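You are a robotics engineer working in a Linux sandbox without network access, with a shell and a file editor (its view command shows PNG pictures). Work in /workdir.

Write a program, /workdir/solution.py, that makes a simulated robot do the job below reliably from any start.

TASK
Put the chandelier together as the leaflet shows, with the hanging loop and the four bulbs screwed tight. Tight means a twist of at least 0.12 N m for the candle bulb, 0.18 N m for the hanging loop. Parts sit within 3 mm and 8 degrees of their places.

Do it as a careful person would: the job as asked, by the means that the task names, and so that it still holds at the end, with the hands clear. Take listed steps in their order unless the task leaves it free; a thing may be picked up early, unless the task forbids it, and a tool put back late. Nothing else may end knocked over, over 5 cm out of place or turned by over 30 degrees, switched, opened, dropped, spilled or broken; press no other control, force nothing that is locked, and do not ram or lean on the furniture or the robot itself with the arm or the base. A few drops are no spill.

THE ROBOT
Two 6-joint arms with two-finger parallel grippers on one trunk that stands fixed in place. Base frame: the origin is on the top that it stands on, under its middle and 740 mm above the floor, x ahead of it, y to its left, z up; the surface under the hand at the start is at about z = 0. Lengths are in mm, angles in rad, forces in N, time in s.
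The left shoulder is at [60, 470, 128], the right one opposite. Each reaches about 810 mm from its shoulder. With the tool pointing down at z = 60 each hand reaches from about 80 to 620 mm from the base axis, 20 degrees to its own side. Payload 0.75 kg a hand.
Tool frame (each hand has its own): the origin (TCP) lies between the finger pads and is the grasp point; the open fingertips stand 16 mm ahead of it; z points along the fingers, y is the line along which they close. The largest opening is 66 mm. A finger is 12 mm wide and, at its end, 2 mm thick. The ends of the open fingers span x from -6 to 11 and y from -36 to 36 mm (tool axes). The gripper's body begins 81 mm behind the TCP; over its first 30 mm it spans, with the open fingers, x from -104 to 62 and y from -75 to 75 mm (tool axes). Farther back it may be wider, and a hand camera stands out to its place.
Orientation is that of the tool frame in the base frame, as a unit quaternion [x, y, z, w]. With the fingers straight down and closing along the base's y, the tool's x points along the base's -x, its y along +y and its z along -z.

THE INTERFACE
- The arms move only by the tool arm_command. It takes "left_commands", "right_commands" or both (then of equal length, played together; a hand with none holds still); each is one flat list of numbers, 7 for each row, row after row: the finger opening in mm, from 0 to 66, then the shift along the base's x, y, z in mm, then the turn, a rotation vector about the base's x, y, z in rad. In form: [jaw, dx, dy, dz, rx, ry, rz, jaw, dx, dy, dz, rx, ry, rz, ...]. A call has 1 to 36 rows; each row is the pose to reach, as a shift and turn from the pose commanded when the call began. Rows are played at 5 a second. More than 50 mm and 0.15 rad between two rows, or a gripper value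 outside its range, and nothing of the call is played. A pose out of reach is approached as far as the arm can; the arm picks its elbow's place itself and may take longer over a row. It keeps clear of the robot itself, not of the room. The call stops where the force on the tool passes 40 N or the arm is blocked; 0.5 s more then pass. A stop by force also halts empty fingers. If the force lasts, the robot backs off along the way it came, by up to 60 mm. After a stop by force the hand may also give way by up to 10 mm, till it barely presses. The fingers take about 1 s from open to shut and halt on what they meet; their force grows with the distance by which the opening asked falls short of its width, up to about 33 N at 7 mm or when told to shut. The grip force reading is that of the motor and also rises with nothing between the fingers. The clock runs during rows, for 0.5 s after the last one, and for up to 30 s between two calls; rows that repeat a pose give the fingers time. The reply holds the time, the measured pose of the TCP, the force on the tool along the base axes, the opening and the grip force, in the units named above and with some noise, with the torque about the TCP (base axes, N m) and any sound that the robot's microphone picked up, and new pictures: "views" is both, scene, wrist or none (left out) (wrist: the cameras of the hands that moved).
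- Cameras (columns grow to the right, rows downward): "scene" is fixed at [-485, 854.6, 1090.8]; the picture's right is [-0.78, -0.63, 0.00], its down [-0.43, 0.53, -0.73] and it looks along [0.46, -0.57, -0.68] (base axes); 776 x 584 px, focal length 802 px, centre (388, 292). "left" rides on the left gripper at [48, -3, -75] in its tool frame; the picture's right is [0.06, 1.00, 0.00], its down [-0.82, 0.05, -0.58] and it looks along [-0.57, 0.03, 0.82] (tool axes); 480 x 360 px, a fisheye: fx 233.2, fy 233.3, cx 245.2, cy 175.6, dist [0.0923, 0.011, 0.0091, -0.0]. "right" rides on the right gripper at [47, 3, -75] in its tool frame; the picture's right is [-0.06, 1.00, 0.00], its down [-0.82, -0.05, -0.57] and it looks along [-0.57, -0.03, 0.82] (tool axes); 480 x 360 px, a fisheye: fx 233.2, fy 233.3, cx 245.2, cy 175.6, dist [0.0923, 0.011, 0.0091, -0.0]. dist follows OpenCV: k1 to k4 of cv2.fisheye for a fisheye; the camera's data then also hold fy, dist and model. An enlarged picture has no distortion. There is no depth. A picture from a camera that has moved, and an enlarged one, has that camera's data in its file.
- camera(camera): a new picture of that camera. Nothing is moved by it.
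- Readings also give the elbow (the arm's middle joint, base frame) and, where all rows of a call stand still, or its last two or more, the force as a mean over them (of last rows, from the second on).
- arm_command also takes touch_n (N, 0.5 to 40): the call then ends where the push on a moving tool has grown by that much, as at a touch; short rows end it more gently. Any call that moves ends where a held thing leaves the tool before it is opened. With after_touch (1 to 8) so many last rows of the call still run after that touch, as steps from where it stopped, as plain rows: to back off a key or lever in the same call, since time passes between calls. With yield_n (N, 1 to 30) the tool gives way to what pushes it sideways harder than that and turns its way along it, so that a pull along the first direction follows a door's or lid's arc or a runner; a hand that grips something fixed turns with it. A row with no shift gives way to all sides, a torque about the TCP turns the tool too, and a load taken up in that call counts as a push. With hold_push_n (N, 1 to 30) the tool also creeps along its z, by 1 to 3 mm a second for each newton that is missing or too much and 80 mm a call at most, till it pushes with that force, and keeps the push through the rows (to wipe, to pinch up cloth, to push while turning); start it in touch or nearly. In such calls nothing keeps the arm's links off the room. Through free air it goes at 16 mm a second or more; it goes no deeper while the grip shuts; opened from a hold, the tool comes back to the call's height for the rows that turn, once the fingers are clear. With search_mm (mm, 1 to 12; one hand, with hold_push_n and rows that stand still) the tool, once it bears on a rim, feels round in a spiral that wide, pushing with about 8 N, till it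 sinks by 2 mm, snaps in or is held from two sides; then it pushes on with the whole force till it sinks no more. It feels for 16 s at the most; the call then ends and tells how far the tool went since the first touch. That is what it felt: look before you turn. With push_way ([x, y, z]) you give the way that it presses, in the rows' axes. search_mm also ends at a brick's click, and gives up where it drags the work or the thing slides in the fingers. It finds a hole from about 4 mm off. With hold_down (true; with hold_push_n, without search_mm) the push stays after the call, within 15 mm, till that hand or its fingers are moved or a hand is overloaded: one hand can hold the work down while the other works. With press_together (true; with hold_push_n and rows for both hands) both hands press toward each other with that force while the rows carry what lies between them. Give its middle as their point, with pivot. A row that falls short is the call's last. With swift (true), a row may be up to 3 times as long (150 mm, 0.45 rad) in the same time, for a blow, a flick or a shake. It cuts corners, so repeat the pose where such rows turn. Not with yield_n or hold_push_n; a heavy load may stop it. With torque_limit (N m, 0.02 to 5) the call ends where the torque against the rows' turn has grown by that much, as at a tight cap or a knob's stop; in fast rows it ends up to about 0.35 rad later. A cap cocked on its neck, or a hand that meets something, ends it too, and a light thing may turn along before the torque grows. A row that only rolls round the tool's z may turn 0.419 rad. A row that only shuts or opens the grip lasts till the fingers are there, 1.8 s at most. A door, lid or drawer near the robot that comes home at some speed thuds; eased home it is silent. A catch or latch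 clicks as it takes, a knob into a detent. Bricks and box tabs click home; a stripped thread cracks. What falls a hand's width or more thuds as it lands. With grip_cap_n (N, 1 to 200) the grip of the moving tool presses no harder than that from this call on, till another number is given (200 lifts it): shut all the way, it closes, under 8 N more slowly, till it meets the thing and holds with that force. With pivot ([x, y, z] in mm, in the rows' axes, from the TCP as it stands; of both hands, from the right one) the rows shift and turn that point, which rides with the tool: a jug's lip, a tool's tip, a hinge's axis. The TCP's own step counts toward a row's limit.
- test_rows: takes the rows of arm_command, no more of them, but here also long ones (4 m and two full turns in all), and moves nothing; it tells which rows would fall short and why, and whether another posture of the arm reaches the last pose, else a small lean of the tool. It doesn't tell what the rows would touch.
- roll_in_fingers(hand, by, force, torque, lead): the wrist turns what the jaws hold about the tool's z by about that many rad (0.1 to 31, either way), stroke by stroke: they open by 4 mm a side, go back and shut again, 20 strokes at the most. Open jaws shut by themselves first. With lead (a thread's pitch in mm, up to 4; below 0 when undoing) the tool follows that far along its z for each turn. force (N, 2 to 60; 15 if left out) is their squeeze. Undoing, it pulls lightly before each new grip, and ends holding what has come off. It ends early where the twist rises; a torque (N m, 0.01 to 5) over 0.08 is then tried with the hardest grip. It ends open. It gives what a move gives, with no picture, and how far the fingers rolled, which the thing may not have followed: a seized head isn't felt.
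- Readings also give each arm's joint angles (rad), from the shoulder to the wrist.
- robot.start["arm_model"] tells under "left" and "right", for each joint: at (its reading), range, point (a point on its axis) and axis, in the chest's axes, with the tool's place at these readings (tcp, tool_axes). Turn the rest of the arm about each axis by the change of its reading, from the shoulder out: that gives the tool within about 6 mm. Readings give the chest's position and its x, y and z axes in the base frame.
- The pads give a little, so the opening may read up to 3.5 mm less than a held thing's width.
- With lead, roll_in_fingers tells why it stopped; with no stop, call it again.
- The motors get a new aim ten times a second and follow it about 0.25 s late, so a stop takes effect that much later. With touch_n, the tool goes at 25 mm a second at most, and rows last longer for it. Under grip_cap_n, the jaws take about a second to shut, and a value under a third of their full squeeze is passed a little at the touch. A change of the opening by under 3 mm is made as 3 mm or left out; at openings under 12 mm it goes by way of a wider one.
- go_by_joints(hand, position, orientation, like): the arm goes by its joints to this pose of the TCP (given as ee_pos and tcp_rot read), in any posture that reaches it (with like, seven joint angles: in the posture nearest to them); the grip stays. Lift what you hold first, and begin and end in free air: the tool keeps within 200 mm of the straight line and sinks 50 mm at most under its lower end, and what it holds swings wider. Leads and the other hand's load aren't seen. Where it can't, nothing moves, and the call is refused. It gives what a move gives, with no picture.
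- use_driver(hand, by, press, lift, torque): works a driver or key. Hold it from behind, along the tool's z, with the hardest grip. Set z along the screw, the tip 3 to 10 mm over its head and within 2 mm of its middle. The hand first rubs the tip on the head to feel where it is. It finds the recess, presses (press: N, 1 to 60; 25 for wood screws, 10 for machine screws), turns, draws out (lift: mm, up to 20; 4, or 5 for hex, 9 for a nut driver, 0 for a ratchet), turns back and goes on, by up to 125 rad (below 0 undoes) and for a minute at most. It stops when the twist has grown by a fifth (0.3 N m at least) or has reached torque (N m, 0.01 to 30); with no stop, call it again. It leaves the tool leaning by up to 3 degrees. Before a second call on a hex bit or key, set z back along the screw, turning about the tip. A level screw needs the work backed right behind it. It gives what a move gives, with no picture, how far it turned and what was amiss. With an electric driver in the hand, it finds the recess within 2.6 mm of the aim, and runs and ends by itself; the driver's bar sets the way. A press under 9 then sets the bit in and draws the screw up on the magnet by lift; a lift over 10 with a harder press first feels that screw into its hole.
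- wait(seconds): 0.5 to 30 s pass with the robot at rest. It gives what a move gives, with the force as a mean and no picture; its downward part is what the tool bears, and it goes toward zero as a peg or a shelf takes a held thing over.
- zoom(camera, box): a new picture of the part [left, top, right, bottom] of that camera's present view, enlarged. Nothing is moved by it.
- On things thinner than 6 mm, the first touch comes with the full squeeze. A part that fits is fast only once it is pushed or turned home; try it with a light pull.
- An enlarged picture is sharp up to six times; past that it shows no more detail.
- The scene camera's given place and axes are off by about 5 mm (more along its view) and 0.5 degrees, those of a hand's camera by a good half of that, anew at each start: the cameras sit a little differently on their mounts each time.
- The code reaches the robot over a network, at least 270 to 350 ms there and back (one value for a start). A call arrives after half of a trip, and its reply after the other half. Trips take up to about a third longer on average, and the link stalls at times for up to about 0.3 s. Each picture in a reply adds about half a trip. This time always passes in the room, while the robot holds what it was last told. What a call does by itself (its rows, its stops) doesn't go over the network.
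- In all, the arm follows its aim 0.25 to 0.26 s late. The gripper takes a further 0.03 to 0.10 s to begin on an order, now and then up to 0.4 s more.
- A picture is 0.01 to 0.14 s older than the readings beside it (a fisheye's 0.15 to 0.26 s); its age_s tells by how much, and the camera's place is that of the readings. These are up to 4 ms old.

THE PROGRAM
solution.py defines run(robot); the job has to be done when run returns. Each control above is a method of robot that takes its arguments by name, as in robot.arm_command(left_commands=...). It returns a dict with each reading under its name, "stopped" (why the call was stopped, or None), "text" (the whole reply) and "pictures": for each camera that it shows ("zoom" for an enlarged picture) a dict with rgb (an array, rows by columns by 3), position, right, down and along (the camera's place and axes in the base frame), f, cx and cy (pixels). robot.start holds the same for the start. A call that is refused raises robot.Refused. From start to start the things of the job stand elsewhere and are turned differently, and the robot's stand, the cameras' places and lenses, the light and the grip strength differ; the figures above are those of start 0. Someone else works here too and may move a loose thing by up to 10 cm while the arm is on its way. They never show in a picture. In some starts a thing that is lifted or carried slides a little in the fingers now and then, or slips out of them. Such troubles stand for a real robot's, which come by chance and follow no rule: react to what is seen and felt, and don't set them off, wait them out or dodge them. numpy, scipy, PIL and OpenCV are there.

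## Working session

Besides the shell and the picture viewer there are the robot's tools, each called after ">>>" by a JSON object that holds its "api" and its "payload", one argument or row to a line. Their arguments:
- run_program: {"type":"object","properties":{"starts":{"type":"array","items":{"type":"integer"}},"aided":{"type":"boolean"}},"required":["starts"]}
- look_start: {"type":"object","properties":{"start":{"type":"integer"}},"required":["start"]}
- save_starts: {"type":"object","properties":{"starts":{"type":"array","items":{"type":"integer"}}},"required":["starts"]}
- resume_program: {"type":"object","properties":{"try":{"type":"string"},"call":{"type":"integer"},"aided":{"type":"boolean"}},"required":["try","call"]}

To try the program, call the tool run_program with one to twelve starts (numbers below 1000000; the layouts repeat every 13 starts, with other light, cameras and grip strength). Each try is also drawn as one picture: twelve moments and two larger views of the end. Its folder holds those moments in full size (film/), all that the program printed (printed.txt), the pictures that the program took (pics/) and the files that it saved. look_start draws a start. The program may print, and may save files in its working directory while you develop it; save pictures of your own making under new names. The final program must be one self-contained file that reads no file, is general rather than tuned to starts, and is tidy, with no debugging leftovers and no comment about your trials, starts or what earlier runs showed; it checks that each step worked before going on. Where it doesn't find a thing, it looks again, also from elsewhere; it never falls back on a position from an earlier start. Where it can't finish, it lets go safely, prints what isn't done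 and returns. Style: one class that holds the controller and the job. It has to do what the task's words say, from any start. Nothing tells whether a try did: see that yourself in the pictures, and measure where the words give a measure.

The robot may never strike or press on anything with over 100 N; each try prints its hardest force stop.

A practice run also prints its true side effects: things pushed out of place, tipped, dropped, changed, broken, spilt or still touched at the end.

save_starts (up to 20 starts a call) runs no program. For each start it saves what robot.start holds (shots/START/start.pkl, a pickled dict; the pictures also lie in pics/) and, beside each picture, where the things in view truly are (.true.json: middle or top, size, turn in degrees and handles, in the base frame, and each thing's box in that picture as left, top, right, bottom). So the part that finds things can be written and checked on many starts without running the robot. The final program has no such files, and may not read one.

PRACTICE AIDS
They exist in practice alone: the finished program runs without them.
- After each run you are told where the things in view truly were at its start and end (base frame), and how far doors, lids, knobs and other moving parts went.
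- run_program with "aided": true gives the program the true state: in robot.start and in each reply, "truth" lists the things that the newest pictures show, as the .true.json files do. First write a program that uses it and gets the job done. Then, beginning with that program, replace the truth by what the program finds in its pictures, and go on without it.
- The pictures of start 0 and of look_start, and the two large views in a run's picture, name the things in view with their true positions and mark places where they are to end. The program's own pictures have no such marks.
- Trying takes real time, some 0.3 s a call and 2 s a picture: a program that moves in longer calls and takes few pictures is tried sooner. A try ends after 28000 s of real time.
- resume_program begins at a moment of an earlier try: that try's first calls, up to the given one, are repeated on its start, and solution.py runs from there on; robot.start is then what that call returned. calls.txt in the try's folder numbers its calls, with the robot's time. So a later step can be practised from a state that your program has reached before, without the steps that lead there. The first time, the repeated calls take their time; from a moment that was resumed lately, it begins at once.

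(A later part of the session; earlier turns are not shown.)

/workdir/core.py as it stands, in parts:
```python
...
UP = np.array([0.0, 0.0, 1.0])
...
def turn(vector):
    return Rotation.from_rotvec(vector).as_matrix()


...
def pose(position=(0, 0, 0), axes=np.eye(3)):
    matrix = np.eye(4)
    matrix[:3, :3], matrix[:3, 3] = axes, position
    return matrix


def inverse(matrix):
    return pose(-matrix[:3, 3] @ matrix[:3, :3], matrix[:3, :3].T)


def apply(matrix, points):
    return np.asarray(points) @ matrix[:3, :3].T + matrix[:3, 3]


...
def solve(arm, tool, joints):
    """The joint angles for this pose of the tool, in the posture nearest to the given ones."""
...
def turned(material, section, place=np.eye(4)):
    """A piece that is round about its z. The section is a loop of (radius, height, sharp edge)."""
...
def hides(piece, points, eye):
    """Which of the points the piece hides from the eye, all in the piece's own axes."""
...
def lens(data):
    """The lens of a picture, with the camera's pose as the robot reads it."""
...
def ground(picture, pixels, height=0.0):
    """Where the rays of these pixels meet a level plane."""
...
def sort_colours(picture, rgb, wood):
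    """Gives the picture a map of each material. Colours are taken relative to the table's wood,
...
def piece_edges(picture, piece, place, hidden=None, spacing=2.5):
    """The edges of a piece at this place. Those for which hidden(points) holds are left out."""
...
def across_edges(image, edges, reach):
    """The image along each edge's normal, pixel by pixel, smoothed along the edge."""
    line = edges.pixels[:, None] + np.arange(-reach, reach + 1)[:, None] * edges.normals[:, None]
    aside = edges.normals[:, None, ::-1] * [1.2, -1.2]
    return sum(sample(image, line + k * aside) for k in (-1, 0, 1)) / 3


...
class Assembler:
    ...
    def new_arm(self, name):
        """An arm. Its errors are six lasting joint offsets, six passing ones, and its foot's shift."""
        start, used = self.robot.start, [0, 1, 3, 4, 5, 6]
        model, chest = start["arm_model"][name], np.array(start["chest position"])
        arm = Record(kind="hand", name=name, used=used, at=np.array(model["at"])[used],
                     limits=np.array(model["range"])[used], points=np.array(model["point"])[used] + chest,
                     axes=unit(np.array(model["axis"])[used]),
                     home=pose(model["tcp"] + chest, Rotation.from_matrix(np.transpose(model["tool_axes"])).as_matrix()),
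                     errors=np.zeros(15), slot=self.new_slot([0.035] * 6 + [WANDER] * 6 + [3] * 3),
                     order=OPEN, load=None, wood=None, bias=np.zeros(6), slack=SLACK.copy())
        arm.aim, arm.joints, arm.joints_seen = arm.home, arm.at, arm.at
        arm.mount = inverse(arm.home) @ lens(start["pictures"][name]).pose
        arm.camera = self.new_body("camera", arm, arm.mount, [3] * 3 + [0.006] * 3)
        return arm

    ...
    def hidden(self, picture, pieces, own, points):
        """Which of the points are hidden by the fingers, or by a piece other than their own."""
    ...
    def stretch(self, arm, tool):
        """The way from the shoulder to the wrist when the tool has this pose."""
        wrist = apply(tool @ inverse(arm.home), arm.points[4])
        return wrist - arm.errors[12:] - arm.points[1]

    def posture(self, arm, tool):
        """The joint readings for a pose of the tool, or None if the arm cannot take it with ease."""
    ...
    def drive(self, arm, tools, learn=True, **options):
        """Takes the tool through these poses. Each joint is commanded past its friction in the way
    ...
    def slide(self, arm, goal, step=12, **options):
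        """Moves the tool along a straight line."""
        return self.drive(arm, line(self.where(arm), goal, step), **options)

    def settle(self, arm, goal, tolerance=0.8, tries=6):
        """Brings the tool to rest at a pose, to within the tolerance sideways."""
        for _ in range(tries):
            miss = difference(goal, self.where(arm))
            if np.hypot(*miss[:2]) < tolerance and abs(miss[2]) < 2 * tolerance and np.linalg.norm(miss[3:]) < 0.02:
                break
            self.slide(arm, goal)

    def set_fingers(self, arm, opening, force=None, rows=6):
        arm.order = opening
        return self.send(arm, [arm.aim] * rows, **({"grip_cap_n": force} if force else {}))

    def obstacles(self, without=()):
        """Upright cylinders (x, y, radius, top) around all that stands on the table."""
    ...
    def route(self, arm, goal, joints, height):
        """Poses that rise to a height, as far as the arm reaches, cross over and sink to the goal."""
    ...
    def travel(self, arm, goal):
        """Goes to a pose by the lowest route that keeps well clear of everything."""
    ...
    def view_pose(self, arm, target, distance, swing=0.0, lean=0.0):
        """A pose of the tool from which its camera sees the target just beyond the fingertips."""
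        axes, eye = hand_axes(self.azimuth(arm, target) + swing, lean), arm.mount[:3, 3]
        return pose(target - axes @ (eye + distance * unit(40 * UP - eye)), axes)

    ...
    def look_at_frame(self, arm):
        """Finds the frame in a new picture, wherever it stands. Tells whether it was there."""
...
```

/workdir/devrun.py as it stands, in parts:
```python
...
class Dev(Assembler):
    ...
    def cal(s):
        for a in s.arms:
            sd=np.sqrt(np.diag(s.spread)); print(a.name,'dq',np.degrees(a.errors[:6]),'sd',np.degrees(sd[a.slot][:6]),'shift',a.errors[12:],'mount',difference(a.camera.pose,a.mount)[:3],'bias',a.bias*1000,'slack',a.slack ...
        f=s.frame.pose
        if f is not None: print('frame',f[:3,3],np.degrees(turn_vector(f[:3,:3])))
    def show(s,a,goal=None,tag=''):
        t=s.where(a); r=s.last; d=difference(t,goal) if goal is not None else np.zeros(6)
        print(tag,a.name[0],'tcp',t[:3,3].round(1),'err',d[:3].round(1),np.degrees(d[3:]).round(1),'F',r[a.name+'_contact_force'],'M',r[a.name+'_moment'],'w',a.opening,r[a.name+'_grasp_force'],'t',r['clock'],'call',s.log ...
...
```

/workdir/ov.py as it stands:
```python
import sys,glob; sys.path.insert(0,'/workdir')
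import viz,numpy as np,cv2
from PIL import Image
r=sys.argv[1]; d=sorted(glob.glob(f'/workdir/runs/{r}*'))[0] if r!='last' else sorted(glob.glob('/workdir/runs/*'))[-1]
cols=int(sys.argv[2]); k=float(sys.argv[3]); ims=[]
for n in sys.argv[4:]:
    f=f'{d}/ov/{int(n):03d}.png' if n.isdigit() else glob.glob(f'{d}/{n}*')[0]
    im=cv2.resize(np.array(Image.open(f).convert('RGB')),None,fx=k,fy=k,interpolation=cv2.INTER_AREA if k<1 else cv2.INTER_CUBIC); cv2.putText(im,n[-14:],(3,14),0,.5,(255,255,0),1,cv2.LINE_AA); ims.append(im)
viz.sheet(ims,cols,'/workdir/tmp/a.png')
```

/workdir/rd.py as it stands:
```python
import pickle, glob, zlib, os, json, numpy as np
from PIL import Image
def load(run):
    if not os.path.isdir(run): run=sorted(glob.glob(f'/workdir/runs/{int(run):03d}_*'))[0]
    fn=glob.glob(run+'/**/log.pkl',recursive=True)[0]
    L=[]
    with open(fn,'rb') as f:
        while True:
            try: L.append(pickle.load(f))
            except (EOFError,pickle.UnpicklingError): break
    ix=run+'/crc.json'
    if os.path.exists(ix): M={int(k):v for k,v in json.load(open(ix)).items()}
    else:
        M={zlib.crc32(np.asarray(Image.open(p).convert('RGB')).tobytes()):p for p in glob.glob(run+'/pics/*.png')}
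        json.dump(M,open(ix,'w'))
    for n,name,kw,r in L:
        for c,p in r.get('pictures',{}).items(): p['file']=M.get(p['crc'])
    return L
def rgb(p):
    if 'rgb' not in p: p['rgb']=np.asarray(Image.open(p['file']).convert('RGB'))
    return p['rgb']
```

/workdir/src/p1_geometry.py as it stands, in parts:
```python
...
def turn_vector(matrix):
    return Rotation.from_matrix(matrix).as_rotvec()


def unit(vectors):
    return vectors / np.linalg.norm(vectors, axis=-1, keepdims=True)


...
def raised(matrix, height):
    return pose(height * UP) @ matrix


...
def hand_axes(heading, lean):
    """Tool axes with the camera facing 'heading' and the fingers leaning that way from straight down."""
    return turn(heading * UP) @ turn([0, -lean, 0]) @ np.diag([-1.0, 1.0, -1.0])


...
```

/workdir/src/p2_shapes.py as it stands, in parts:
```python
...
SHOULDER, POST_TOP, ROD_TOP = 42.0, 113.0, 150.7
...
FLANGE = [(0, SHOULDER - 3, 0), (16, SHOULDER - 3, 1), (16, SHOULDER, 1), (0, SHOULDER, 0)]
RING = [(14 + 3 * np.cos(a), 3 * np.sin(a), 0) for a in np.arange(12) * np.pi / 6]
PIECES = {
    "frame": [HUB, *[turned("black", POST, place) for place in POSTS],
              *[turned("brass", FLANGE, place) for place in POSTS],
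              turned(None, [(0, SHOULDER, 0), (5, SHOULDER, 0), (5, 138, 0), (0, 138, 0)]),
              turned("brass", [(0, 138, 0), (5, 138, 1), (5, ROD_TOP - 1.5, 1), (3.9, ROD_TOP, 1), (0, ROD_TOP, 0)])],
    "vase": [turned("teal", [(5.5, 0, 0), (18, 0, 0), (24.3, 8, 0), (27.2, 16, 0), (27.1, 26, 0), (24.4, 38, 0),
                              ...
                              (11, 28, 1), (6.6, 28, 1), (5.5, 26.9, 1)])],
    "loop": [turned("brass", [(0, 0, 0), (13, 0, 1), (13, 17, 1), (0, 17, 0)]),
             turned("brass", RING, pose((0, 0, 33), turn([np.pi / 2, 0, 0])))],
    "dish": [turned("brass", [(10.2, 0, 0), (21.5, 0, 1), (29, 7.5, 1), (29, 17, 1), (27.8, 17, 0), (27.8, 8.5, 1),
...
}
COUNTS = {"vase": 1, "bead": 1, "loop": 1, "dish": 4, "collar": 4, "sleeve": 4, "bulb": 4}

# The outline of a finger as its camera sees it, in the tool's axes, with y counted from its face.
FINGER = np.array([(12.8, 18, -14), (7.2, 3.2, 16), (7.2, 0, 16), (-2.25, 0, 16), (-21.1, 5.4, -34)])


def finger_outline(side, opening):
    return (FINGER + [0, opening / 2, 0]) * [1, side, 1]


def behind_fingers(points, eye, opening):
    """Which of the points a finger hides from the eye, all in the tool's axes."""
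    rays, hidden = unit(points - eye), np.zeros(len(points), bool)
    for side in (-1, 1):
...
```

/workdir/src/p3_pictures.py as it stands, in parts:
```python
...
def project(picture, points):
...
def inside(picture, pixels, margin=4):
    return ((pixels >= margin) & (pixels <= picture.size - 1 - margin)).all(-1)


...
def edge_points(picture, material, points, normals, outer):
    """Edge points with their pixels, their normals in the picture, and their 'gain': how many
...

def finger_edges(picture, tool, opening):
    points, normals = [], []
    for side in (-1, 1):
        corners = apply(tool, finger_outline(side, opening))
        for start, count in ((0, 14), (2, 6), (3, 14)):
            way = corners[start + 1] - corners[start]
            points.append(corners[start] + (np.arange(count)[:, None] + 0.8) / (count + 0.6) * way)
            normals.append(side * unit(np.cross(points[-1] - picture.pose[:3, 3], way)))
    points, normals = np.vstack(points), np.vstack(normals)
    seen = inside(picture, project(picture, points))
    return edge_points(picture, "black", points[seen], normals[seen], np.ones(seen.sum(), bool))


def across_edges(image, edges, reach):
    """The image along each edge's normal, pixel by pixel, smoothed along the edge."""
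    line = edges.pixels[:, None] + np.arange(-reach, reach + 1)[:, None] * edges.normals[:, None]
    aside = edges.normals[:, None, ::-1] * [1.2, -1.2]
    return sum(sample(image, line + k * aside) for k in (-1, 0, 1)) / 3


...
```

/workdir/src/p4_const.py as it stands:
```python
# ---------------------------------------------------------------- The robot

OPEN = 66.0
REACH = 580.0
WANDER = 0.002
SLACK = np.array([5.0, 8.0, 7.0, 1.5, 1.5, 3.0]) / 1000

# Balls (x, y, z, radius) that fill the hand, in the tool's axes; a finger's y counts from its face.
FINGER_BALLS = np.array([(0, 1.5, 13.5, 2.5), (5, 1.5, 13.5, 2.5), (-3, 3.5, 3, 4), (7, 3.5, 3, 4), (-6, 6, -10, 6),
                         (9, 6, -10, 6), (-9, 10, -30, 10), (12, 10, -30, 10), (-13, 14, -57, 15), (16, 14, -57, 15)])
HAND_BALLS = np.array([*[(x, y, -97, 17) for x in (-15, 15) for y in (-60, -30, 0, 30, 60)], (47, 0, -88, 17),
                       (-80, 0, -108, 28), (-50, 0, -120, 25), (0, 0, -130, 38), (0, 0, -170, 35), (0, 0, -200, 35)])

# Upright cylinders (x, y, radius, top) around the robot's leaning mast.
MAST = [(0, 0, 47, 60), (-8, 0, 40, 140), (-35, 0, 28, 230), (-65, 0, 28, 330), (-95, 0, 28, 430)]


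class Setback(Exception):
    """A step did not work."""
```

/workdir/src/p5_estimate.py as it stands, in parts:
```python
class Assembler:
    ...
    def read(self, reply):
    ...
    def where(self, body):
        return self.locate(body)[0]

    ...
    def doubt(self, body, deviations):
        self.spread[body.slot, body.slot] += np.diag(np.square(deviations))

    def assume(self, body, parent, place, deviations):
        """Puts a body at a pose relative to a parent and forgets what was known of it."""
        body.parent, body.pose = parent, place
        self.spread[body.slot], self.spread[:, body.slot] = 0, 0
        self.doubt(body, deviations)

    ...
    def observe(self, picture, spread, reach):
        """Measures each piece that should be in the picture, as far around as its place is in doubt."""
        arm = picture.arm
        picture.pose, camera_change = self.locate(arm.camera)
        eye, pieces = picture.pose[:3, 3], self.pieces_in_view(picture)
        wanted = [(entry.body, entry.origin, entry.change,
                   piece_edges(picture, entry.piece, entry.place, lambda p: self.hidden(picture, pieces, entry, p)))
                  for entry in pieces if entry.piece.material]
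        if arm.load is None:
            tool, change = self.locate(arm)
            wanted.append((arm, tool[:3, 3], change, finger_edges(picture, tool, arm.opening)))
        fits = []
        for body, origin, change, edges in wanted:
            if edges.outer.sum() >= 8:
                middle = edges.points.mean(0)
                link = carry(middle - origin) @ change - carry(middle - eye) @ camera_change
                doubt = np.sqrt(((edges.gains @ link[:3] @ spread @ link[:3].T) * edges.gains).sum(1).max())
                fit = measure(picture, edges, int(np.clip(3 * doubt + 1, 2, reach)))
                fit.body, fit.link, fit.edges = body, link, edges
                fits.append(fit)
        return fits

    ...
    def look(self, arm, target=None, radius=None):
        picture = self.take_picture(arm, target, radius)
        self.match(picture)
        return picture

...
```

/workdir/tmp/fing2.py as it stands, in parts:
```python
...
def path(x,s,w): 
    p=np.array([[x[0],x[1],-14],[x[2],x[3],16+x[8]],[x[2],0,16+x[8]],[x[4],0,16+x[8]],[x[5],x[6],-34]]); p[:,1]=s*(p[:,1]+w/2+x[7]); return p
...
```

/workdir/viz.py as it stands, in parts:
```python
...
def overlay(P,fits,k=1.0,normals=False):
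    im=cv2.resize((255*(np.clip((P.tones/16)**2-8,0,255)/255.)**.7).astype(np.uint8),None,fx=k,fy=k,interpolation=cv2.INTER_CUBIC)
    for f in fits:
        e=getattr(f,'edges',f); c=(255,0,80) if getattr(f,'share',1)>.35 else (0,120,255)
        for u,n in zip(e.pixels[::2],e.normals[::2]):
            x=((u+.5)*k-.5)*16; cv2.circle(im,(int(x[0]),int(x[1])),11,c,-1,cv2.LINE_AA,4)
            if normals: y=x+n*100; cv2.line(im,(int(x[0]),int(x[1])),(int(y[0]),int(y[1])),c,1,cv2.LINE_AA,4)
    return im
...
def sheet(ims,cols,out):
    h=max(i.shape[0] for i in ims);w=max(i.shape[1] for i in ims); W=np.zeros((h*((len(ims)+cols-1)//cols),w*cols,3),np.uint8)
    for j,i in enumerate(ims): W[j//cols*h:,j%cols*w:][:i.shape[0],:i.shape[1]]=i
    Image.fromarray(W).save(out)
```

View /workdir/tmp/a.png

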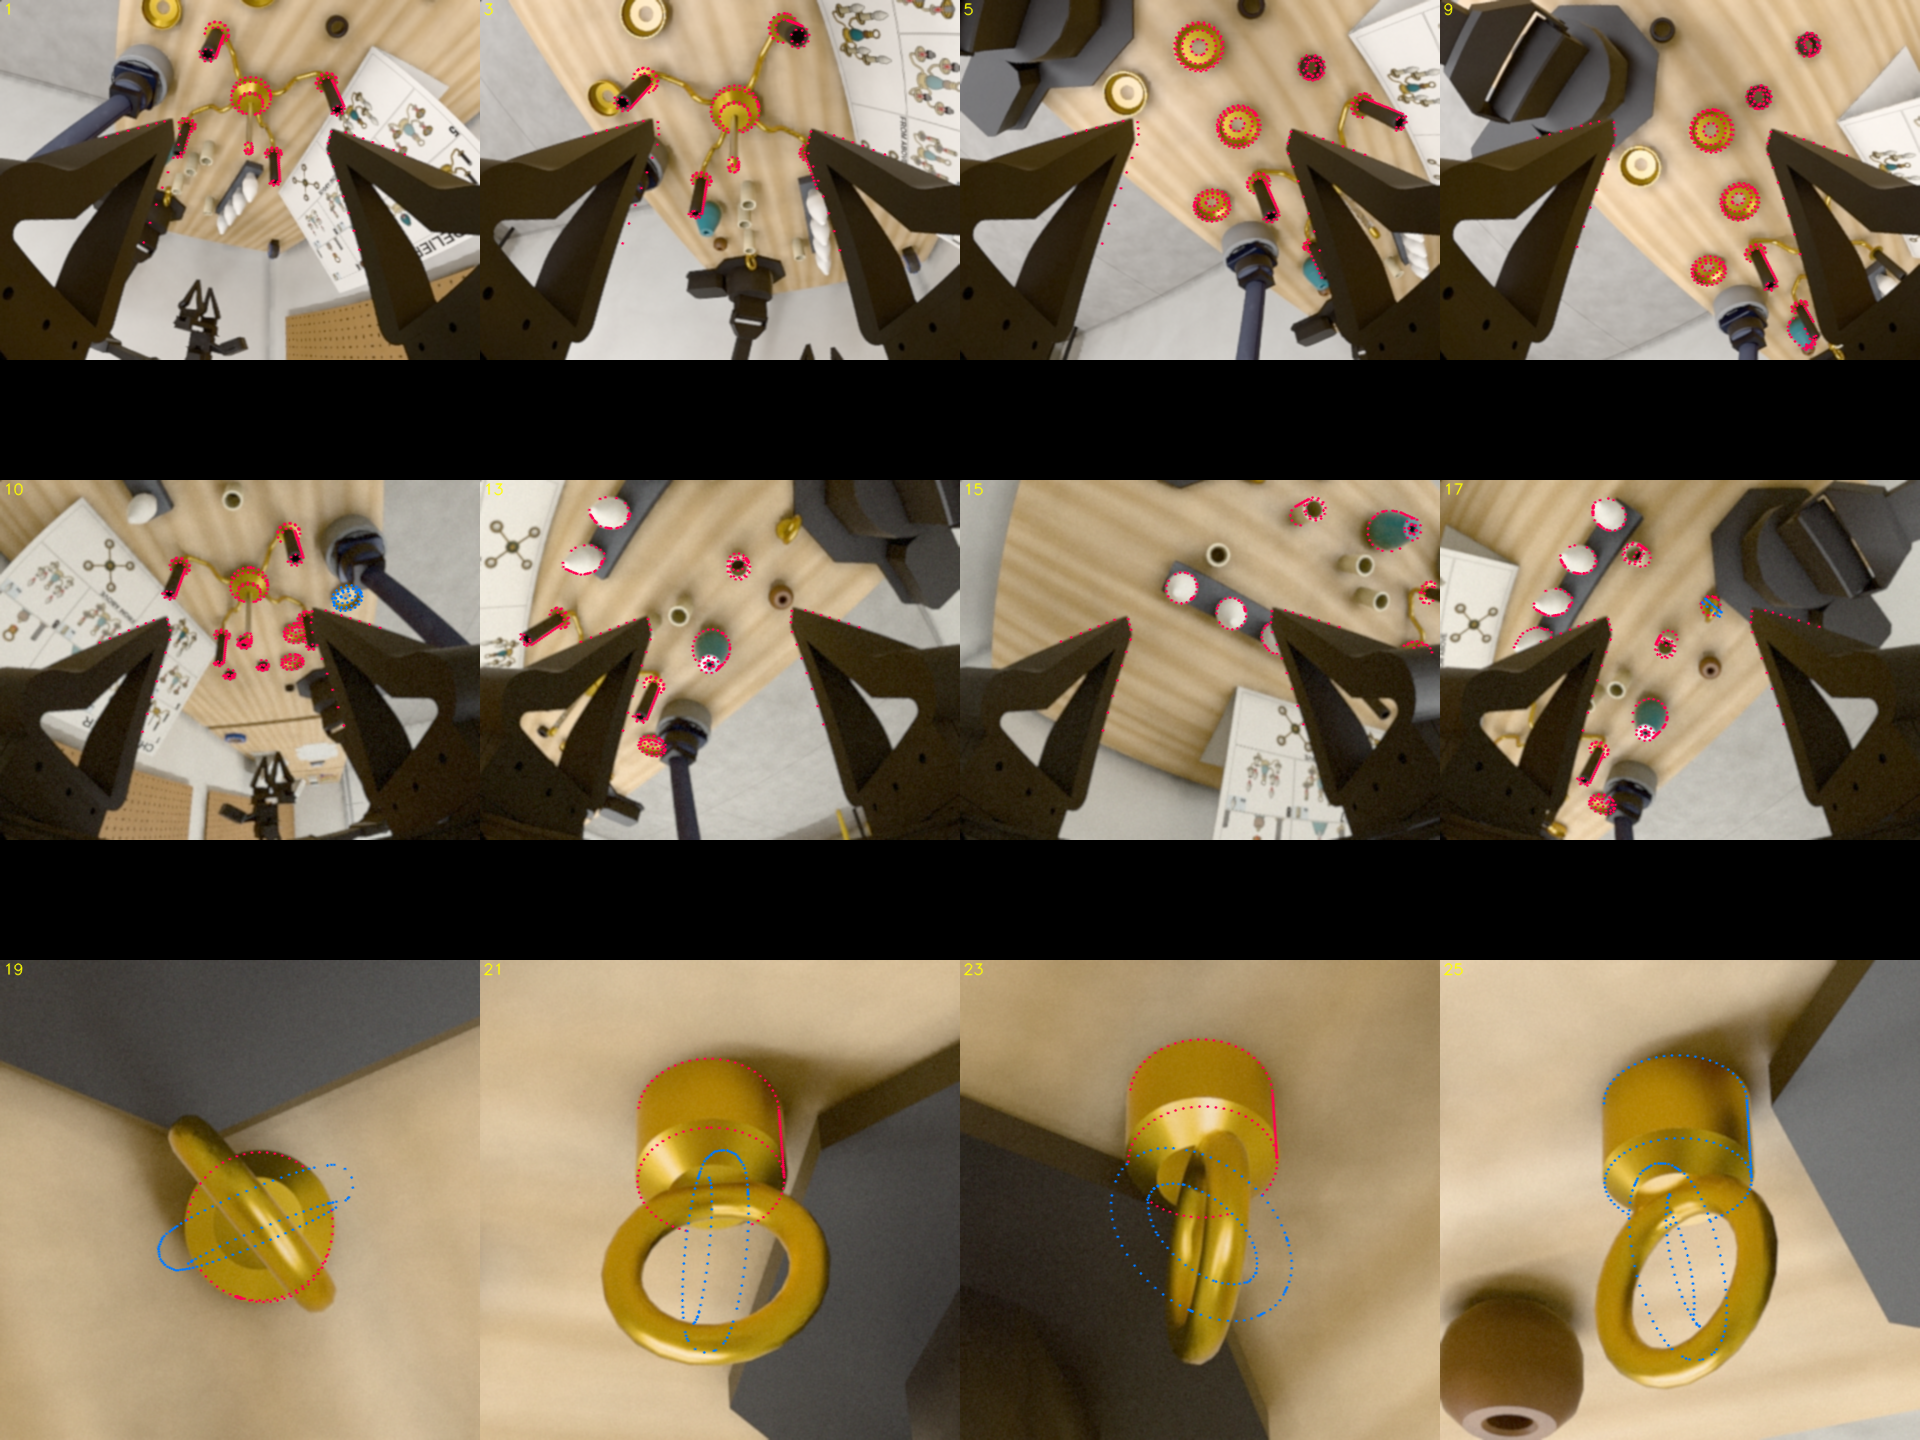

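```bash
cd /workdir; cat > fit.py <<'EOF'
"""dimension fitting on logged pictures"""
import sys,pickle,glob; sys.path.insert(0,'/workdir')
from core import *
import rd,viz
from scipy.optimize import least_squares
from scipy.spatial import cKDTree
np.set_printoptions(suppress=True,linewidth=170,precision=2)
_L={}
def getpic(run,n):
    d=sorted(glob.glob(f'/workdir/runs/{run}*'))[0]
    if d not in _L: _L[d]=rd.load(d)
    m=pickle.load(open(f'{d}/ov/{n:03d}.pkl','rb'))
    for k,name,kw,r in _L[d]:
        if k==m['call'] and name!='note': data=list(r['pictures'].values())[0]
    rd.rgb(data); P=lens(data); P.pose=m['pose']; sort_colours(P,data['rgb'],None); P.m=m; P.rgb=data['rgb']; return P
def fitdims(Ps,make,x0,sig,schedule=(20,12,6,4,3,2),shift=.4,hidden=None):
    """make(x,i)-> list of (piece,place)"""
    names=list(x0); x=np.r_[[x0[k] for k in names],np.zeros(2*len(Ps))]; xi=x.copy(); S=np.r_[[sig.get(k,3) for k in names],[shift]*(2*len(Ps))]
    def edges(x,i,sp=3):
        P=Ps[i]; items=make(dict(zip(names,x)),i); o=pose(P.pose[:3,:2]@x[len(names)+2*i:][:2]); items=[(pc,o@pl) for pc,pl in items]; out=[]
        for a,(pc,pl) in enumerate(items):
            def hid(p):
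                h=np.zeros(len(p),bool) if hidden is None else hidden(P,p)
                for b,(q,ql) in enumerate(items):
                    if b!=a: h|=hides(q,apply(inverse(ql),p),apply(inverse(ql),P.pose[:3,3]))
                return h
            if pc.material: out.append(piece_edges(P,pc,pl,hid,sp))
        return Record(pixels=np.vstack([e.pixels for e in out]),normals=np.vstack([e.normals for e in out]),outer=np.concatenate([e.outer for e in out]))
    for R in schedule:
        E=[]
        for i,P in enumerate(Ps):
            e=edges(x,i,4); t=across_edges(P.tones,e,R+2); sl=np.linalg.norm(t[:,2:]-t[:,:-2],axis=-1)/2; o=np.arange(-R,R+1)
            k=(np.minimum(sl[:,1:-1],25)*np.exp(-.5*(o/R)**2)+.01*sl[:,1:-1]).argmax(1)+1; a=np.arange(len(k))
            for _ in range(2): k=np.clip(k+(sl[a,k+1]>sl[a,k])-(sl[a,k-1]>sl[a,k]).astype(int),1,2*R+1)
            b,h,c=sl[a,k-1],sl[a,k],sl[a,k+1]; off=k-R-1+np.clip(.5*(c-b)/np.maximum(2*h-b-c,1e-6),-.5,.5); ok=h>3
            E.append(((e.pixels+off[:,None]*e.normals)[ok],e.pixels[ok],e.normals[ok]))
        def f(x):
            r=[]
            for i,(t,u,n) in enumerate(E):
                e=edges(x,i,2); j=cKDTree(np.c_[e.pixels,e.normals*8]).query(np.c_[u,n*8])[1]; r.append(((t-e.pixels[j])*e.normals[j]).sum(1))
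            return np.concatenate(r)
        r0=f(x); J=np.stack([(f(x+.1*v)-f(x-.1*v))/.2 for v in np.eye(len(x))],1); J=np.clip(J,-30,30); dx=np.zeros(len(x))
        for _ in range(6):
            w=1/(1+((r0+J@dx)/(R/3))**2)/16; dx=np.linalg.solve((J.T*w)@J+np.diag(1/S**2),-(J.T*w)@r0-(x-xi)/S**2)
        x=x+dx
    print({k:round(float(v),2) for k,v in zip(names,x)},'shift',x[len(names):],'med',np.median(np.abs(r0)).round(2))
    return [viz.overlay(P,[edges(x,i,4)]) for i,P in enumerate(Ps)]
EOF
cat > tmp/floop.py <<'EOF'
import sys; sys.path.insert(0,'/workdir')
from fit import *
Ps=[getpic('011',n) for n in(19,21,23,25)]
c=[b for b in Ps[2].m['bodies'] if b[0]=='loop'][0][1][:3,3]; print(c)
a=ground(Ps[0],[185,170],36)-ground(Ps[0],[318,335],36); yaw=np.degrees(np.arctan2(a[1],a[0]))
def make(d,i):
    T=pose((d['x'],d['y'],0),turn(np.radians(d['yaw'])*UP))
    return [(turned('brass',[(0,0,0),(d['R'],0,1),(d['R'],d['h'],1),(d['t'],d['H'],1),(0,d['H'],0)]),T),
            (turned('brass',[(d['Q']+d['q']*np.cos(a),d['q']*np.sin(a),0) for a in np.arange(16)*np.pi/8]),T@pose((0,0,d['z']),turn([np.pi/2,0,0])))]
viz.sheet(fitdims(Ps,make,dict(x=c[0],y=c[1],yaw=yaw,R=13,h=16,t=8,H=19,Q=15,q=3.5,z=36),dict(yaw=10),(20,14,10,6,4,3,2)),4,'tmp/a.png')
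EOF
python tmp/floop.py
```

```text
[ 100.72 -351.69   -0.37]
{'x': 100.82, 'y': -351.98, 'yaw': -72.71, 'R': 13.42, 'h': 14.83, 't': 8.01, 'H': 20.08, 'Q': 15.93, 'q': 3.37, 'z': 36.07} shift [-0.34 -0.28 -0.08  0.05  0.05 -0.15  0.02  0.17] med 0.49
```

View /workdir/tmp/a.png

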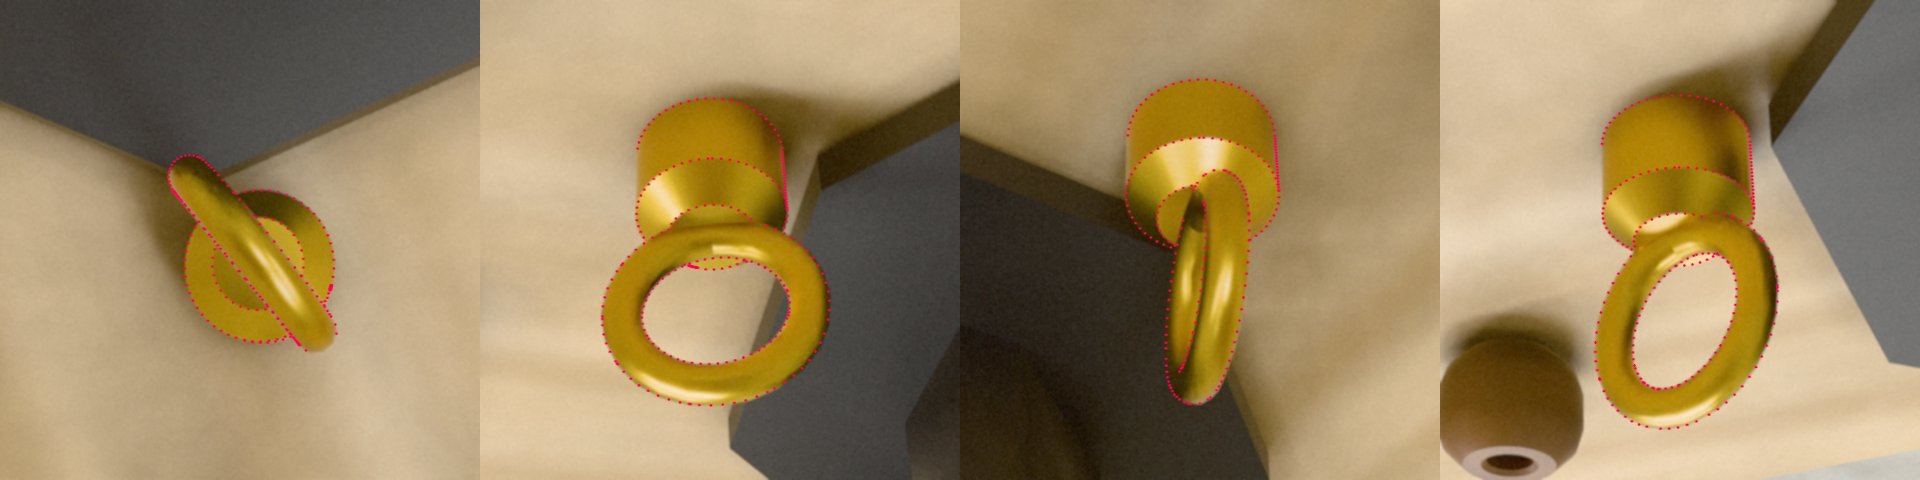

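```bash
cd /workdir
python - <<'EOF'
import re
def sub(f,a,b):
    s=open('/workdir/src/'+f).read(); assert a in s,(f,a); open('/workdir/src/'+f,'w').write(s.replace(a,b))
sub('p2_shapes.py','RING = [(14 + 3 * np.cos(a), 3 * np.sin(a), 0)','RING = [(16 + 3.45 * np.cos(a), 3.45 * np.sin(a), 0)')
sub('p2_shapes.py','(13, 0, 1), (13, 17, 1), (0, 17, 0)]),','(13.4, 0, 1), (13.4, 15, 1), (8, 20, 1), (0, 20, 0)]),')
sub('p2_shapes.py','pose((0, 0, 33), turn','pose((0, 0, 36), turn')
s=open('/workdir/src/p3_pictures.py').read()
a=s.index('def finger_edges'); b=s.index('def across_edges')
s=s[:a]+'''def finger_edges(picture, tool, side, opening):
    corners, points, normals = apply(tool, finger_outline(side, opening)), [], []
    for start, count in ((0, 14), (2, 6), (3, 14)):
        way = corners[start + 1] - corners[start]
        points.append(corners[start] + (np.arange(count)[:, None] + 0.8) / (count + 0.6) * way)
        normals.append(side * unit(np.cross(points[-1] - picture.pose[:3, 3], way)))
    points, normals = np.vstack(points), np.vstack(normals)
    seen = inside(picture, project(picture, points))
    return edge_points(picture, "black", points[seen], normals[seen], np.ones(seen.sum(), bool))


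'''+s[b:]
open('/workdir/src/p3_pictures.py','w').write(s)
sub('p5_estimate.py','wanted.append((arm, tool[:3, 3], change, finger_edges(picture, tool, arm.opening)))','wanted += [(arm, tool[:3, 3], change, finger_edges(picture, tool, side, arm.opening)) for side in (-1, 1)]')
sub('p2_shapes.py','COUNTS = {"vase": 1, "bead": 1, "loop": 1, "dish": 4, "collar": 4, "sleeve": 4, "bulb": 4}\n','''COUNTS = {"vase": 1, "bead": 1, "loop": 1, "dish": 4, "collar": 4, "sleeve": 4, "bulb": 4}

# How each kind is held: its width, the height on it that is gripped, where that lies in the tool's axes, the force.
GRIPS = {
    "vase": Record(width=54.4, height=23, point=(2, 0, 10), force=25),
    "bead": Record(width=34.6, height=14, point=(2, 0, 7), force=20),
    "loop": Record(width=26.8, height=10, point=(0, 0, 9), force=30),
    "dish": Record(width=58.0, height=12, point=(2, 0, 7.5), force=20),
    "collar": Record(width=32.4, height=10, point=(2, 0, 9.5), force=20),
    "sleeve": Record(width=26.0, height=34, point=(2, 0, 4), force=15),
    "bulb": Record(width=35.0, height=45, point=(0, 0, 4), force=15),
}
''')
EOF
cat > src/p8_handle.py <<'EOF'
    # ------------------------------------------------------------ Handling

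    def crowding(self, arm, tools, opening, cylinders):
        """How poor these poses are, by their nearness to things and to the joints' limits."""
        cost = 0.0
        for tool in tools:
            gaps = self.gaps(tool, opening, cylinders)
            joints = self.posture(arm, tool) if gaps.min() > 0 else None
            if joints is None:
                return np.inf
            cost += np.exp(-gaps / 7).sum() + 0.02 * (joints[5] ** 2 + 2 * joints[3] ** 2)
            cost += np.exp((np.linalg.norm(self.stretch(arm, tool)) - REACH) / 15)
        return cost

    def grip_pose(self, kind, position, heading, lean):
        """The tool's pose when it grips a part of this kind that stands at this position."""
        axes, grip = hand_axes(heading, lean), GRIPS[kind]
        return pose(position + grip.height * UP - axes @ grip.point, axes)

    def best_heading(self, arm, kind, position, lean, rise, opening, without, headings=HEADINGS):
        """The cost and the heading of the hand that best suits a part here and 'rise' higher up."""
        cylinders = self.obstacles([arm, *without])
        tools = [self.grip_pose(kind, position, heading, lean) for heading in headings]
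        return min(zip([self.crowding(arm, [tool, raised(tool, rise)], opening, cylinders) for tool in tools], headings))

    def pick(self, arm, part, lean):
        grip = GRIPS[part.kind]
        opening, rise = min(grip.width + 18, OPEN), 30 + self.height(part) - grip.height
        headings = HEADINGS
        if part.kind == "loop":
            along = self.where(part)[:3, 0]
            headings = np.arctan2(along[1], along[0]) + np.array([0, np.pi])
        cost, heading = self.best_heading(arm, part.kind, self.where(part)[:3, 3], lean, rise, opening, [part], headings)
        print("pick", part.kind, cost, np.degrees(heading))
        goal = lambda: self.grip_pose(part.kind, self.where(part)[:3, 3], heading, lean)
        arm.order = OPEN
        self.travel(arm, raised(goal(), rise))
        self.doubt(part, [3, 3, 0, 0, 0, 0])
        self.look(arm, goal()[:3, 3], 90)
        if part.seen < 0.4:
            raise Setback("not seen")
        arm.order = opening
        self.settle(arm, raised(goal(), rise - 12), 2)
        self.slide(arm, raised(goal(), 6), 8)
        self.settle(arm, goal(), 1.0)
        self.show(arm, goal(), "at grip")
        self.set_fingers(arm, 0, grip.force, 8)
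        self.show(arm, goal(), "shut")
        self.take_hold(arm, part)
        self.slide(arm, raised(self.where(arm), 25), 5)
        self.show(arm, None, "lifted")

    def height(self, part):
        return max(apply(piece.place, piece.rims)[:, 2].max() for piece in PIECES[part.kind])

    def take_hold(self, arm, part):
        """The fingers have centred the part between them."""
        held = inverse(self.where(arm)) @ self.where(part)
        axis, centre = held[:3, 2], apply(held, GRIPS[part.kind].height * UP)
        axes = turn(np.cross(axis, unit(axis * [1, 0, 1]))) @ held[:3, :3]
        held = pose(centre * [1, 0, 1] - GRIPS[part.kind].height * axes[:, 2], axes)
        self.assume(part, arm, held, [1.5, 0.3, 1.5, 0.01, 0.04, 0.03 * (part.kind == "loop")])
        arm.load = part

    def carry_pose(self, arm, position, heading):
        """The tool's pose that holds its load upright at this position."""
        axis = arm.load.pose[:3, 2]
        axes = hand_axes(heading, np.arctan2(axis[0], -axis[2]))
        axes = turn(np.cross(axes @ axis, UP)) @ axes
        return pose(position - axes @ arm.load.pose[:3, 3], axes)

    def let_go(self, arm, parent, deviations):
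        part, place = arm.load, self.where(arm.load)
        self.set_fingers(arm, min(GRIPS[part.kind].width + 8, OPEN))
        self.assume(part, parent, inverse(self.where(parent)) @ place, deviations)
        arm.load = None

EOF
sed -i 's/^REACH = 580.0/REACH = 580.0\nHEADINGS = np.radians(np.arange(0, 360, 10))/' src/p4_const.py
./build.sh
cat > devx.py <<'EOF'
from devrun import *
NM={'drip dish':'dish','candle collar':'collar','candle sleeve':'sleeve','center vase':'vase','neck bead':'bead','candle bulb':'bulb'}
class X(Dev):
    def park(A,a):
        side=np.sign(a.points[1,1]); A.travel(a,pose((230,side*330,260),hand_axes(-side*.7,0)))
    def setup(A):
        A.verbose=False
        for a in A.arms:
            side=np.sign(a.points[1,1]); A.drive(a,sum(A.route(a,g:=pose((230,side*330,260),hand_axes(-side*.7,0)),A.posture(a,g),290),[]))
        for a in A.arms:
            side=np.sign(a.points[1,1]); c=np.array([190,0,60.])
            for dist,sw,lean in[(400,0,.3),(330,.8*side,0.25),(300,-.7*side,0.1)]:
                if A.frame.pose is not None: c=A.frame.pose[:3,3]+60*UP
                g=A.view_pose(a,c,dist,sw,lean)
                if A.posture(a,g) is None: continue
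                A.travel(a,g); A.look_at_frame(a)
            A.park(a)
        T=A.log.start['truth']; T=T['things'] if isinstance(T,dict) else T; seen=set()
        for t in T+[dict(name='candle bulb',centre=[270.,-166.-66*k,50]) for k in range(4)]:
            key=(t['name'],t['centre'][0],t['centre'][1])
            if key in seen or t['name'] not in NM: continue
            seen.add(key); b=[b for b in A.parts if b.kind==NM[t['name']] and b.pose is None][0]
            A.assume(b,None,pose((*t['centre'][:2],6.*(b.kind=='bulb'))),[2,2,.2,.002,.002,.002])
        A.assume(A.get('loop')[0],None,pose((100.8,-352,0),turn(np.radians(-72.7)*UP)),[2,2,.2,.002,.002,.05])
        A.verbose=True; A.cal()
    def get(A,k): return [b for b in A.parts if b.kind==k]
    def held(A,a,tag=''):
        b=a.load; print(tag,'held',apply(b.pose,GRIPS[b.kind].height*UP),'axis',b.pose[:3,2],'sd',np.sqrt(np.diag(A.spread))[b.slot]*[1,1,1,57,57,57],'seen',round(b.seen,2))
    def fit_on(A,a,part,xy,top,seat,lean,without=()):
        P=lambda z: apply(A.frame.pose,np.r_[xy,z])
        w=GRIPS[part.kind].width
        cost,hd=A.best_heading(a,part.kind,P(seat),lean,top-seat+22,min(w+8,66),[part,*without]); print('place',cost,np.degrees(hd))
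        G=lambda z: A.carry_pose(a,P(z),hd)
        A.held(a,'before'); A.travel(a,G(top+22)); A.show(a,G(top+22),'hover')
        A.doubt(part,[1,.1,1,.005,.03,0]); A.doubt(A.frame,[.5,.5,0,0,0,.003]); A.look(a,P(top+15),60); A.held(a)
        A.settle(a,G(top+5),.7); A.show(a,G(top+5),'above'); A.look(a,P(top+5),50); A.held(a)
        A.settle(a,G(top+3),.7); A.show(a,G(top+3),'above')
        return G
    def lower(A,a,G,top,seat):
        for z in [top-4,top-10,*np.arange(top-25,seat+3,-20),seat+1]:
            if z<seat: continue
            A.slide(a,G(z),3 if z>top-12 else 6,learn=False); A.show(a,G(z),f'down {z:.0f}')
    def finish(A,a,part,xy,top,seat):
        A.let_go(a,A.frame,[1,1,2,.02,.02,0]); part.pose=pose(np.r_[xy,seat]); A.show(a,None,'open')
        A.slide(a,raised(A.where(a),max(top-seat,0)+35),10); A.look(a,apply(A.frame.pose,np.r_[xy,seat+20]),90); print('placed',part.pose[:3,3]-np.r_[xy,seat],part.pose[:3,2],part.seen,'frame',A.frame.pose[:3,3],np.degrees(turn_vector(A.frame.pose[:3,:3])))
EOF
cat > solution.py <<'EOF'
import sys; sys.path.insert(0,'/workdir')
from devx import *
def run(robot):
    A=X(robot); L,R=A.arms; A.setup()
    for k,seat in(('vase',42),('bead',110)):
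        b=A.get(k)[0]; A.pick(R,b,0); G=A.fit_on(R,b,(0,0),ROD_TOP,seat,0,A.get('vase')+[A.frame]); A.lower(R,G,ROD_TOP,seat); A.finish(R,b,(0,0),ROD_TOP,seat)
    A.park(R); A.cal()
EOF
```

```text
(no output)
```

>>> {"api": "run_program", "payload": {
  "starts": [9],
  "aided": true
}}

```text
start 9: the program crashed; ended at 65 s after 18 calls; force stops 0; side effects: none; picture: runs/012_start9/film.png
truly, at the start (base frame, mm): drip dish middle [10.0, 116.0, 9.0], turned -95.0 degrees; candle collar middle [250.0, 192.0, 8.0], turned -120.0 degrees; candle sleeve middle [133.0, -180.0, 25.0], turned -72.0 degrees; drip dish middle [45.0, 327.0, 9.0], turned -71.0 degrees; candle collar middle [232.0, 300.0, 8.0], turned -80.0 degrees; candle sleeve middle [155.0, -129.0, 25.0], turned -120.0 degrees; drip dish middle [123.0, 192.0, 9.0], turned -105.0 degrees; candle collar middle [337.0, 317.0, 8.0], turned -98.0 degrees; candle sleeve middle [116.0, -274.0, 25.0], turned -107.0 degrees; drip dish middle [152.0, 304.0, 9.0], turned -83.0 degrees; candle collar middle [184.0, 447.0, 8.0], turned -100.0 degrees; candle sleeve middle [217.0, -344.0, 25.0], turned -106.0 degrees; center vase middle [64.0, -161.0, 34.0], turned -111.0 degrees; neck bead middle [42.0, -281.0, 14.0], turned -113.0 degrees; candle bulb middle [270.0, -166.0, 50.0], turned -90.0 degrees; candle bulb middle [270.0, -232.0, 50.0], turned -90.0 degrees
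truly, at the end (base frame, mm): drip dish middle [10.0, 116.0, 9.0], turned -95.0 degrees; candle collar middle [250.0, 192.0, 8.0], turned -120.0 degrees; candle sleeve middle [133.0, -180.0, 25.0], turned -72.0 degrees; drip dish middle [45.0, 327.0, 9.0], turned -71.0 degrees; candle collar middle [232.0, 300.0, 8.0], turned -80.0 degrees; candle sleeve middle [155.0, -129.0, 25.0], turned -120.0 degrees; drip dish middle [123.0, 192.0, 9.0], turned -105.0 degrees; candle collar middle [337.0, 317.0, 8.0], turned -98.0 degrees; candle sleeve middle [116.0, -274.0, 25.0], turned -107.0 degrees; drip dish middle [152.0, 304.0, 9.0], turned -83.0 degrees; candle collar middle [184.0, 447.0, 8.0], turned -100.0 degrees; candle sleeve middle [217.0, -344.0, 25.0], turned -106.0 degrees; center vase middle [64.0, -161.0, 34.0], turned -111.0 degrees; neck bead middle [42.0, -281.0, 14.0], turned -113.0 degrees; candle bulb middle [270.0, -166.0, 50.0], turned -90.0 degrees; candle bulb middle [270.0, -232.0, 50.0], turned -90.0 degrees
left dq [-1.03  0.7  -0.84  0.26  0.09  4.18] sd [0.36 0.31 0.46 0.16 0.39 0.33] shift [0.37 1.77 0.31] mount [-5.73 -3.37  2.81] bias [ 25.77  -0.04  25.03 -25.12 -30.12  25.24] slack [5.  8.  7.  1.5 1.5 3. ]
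right dq [ 1.03  0.51 -0.36 -3.02 -2.09  1.45] sd [0.36 0.37 0.56 0.18 0.46 0.36] shift [-0.44 -1.75 -0.91] mount [ 1.9   2.82 -3.97] bias [ 7.57  4.33  3.94 -5.46 -4.07  1.5 ] slack [5.  8.  7.  1.5 1.5 3. ]
frame [192.56  29.56   0.01] [-0.   -0.02  0.59]
pick vase 0.10266606557714696 140.0
  pic 7 call 18 r frame:0.45 vase:0.00 bead:0.41 sleeve:0.78 sleeve:0.71 fing [0.88, 1.0]
Traceback (most recent call last):
  File "solution.py", line 6, in run
    b=A.get(k)[0]; A.pick(R,b,0); G=A.fit_on(R,b,(0,0),ROD_TOP,seat,0,A.get('vase')+[A.frame]); A.lower(R,G,ROD_TOP,seat); A.finish(R,b,(0,0),ROD_TOP,seat)
                   ~~~~~~^^^^^^^
  File "/workdir/core.py", line 897, in pick
    raise Setback("not seen")
core.Setback: not seen
```

```bash
cd /workdir; d=$(ls -d runs/* | tail -1); cut -c1-230 $d/printed.txt | head -40
```

```text
left dq [-1.03  0.7  -0.84  0.26  0.09  4.18] sd [0.36 0.31 0.46 0.16 0.39 0.33] shift [0.37 1.77 0.31] mount [-5.73 -3.37  2.81] bias [ 25.77  -0.04  25.03 -25.12 -30.12  25.24] slack [5.  8.  7.  1.5 1.5 3. ]
right dq [ 1.03  0.51 -0.36 -3.02 -2.09  1.45] sd [0.36 0.37 0.56 0.18 0.46 0.36] shift [-0.44 -1.75 -0.91] mount [ 1.9   2.82 -3.97] bias [ 7.57  4.33  3.94 -5.46 -4.07  1.5 ] slack [5.  8.  7.  1.5 1.5 3. ]
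frame [192.56  29.56   0.01] [-0.   -0.02  0.59]
pick vase 0.10266606557714696 140.0
  pic 7 call 18 r frame:0.45 vase:0.00 bead:0.41 sleeve:0.78 sleeve:0.71 fing [0.88, 1.0]
Traceback (most recent call last):
  File "solution.py", line 6, in run
    b=A.get(k)[0]; A.pick(R,b,0); G=A.fit_on(R,b,(0,0),ROD_TOP,seat,0,A.get('vase')+[A.frame]); A.lower(R,G,ROD_TOP,seat); A.finish(R,b,(0,0),ROD_TOP,seat)
                   ~~~~~~^^^^^^^
  File "/workdir/core.py", line 897, in pick
    raise Setback("not seen")
core.Setback: not seen
```

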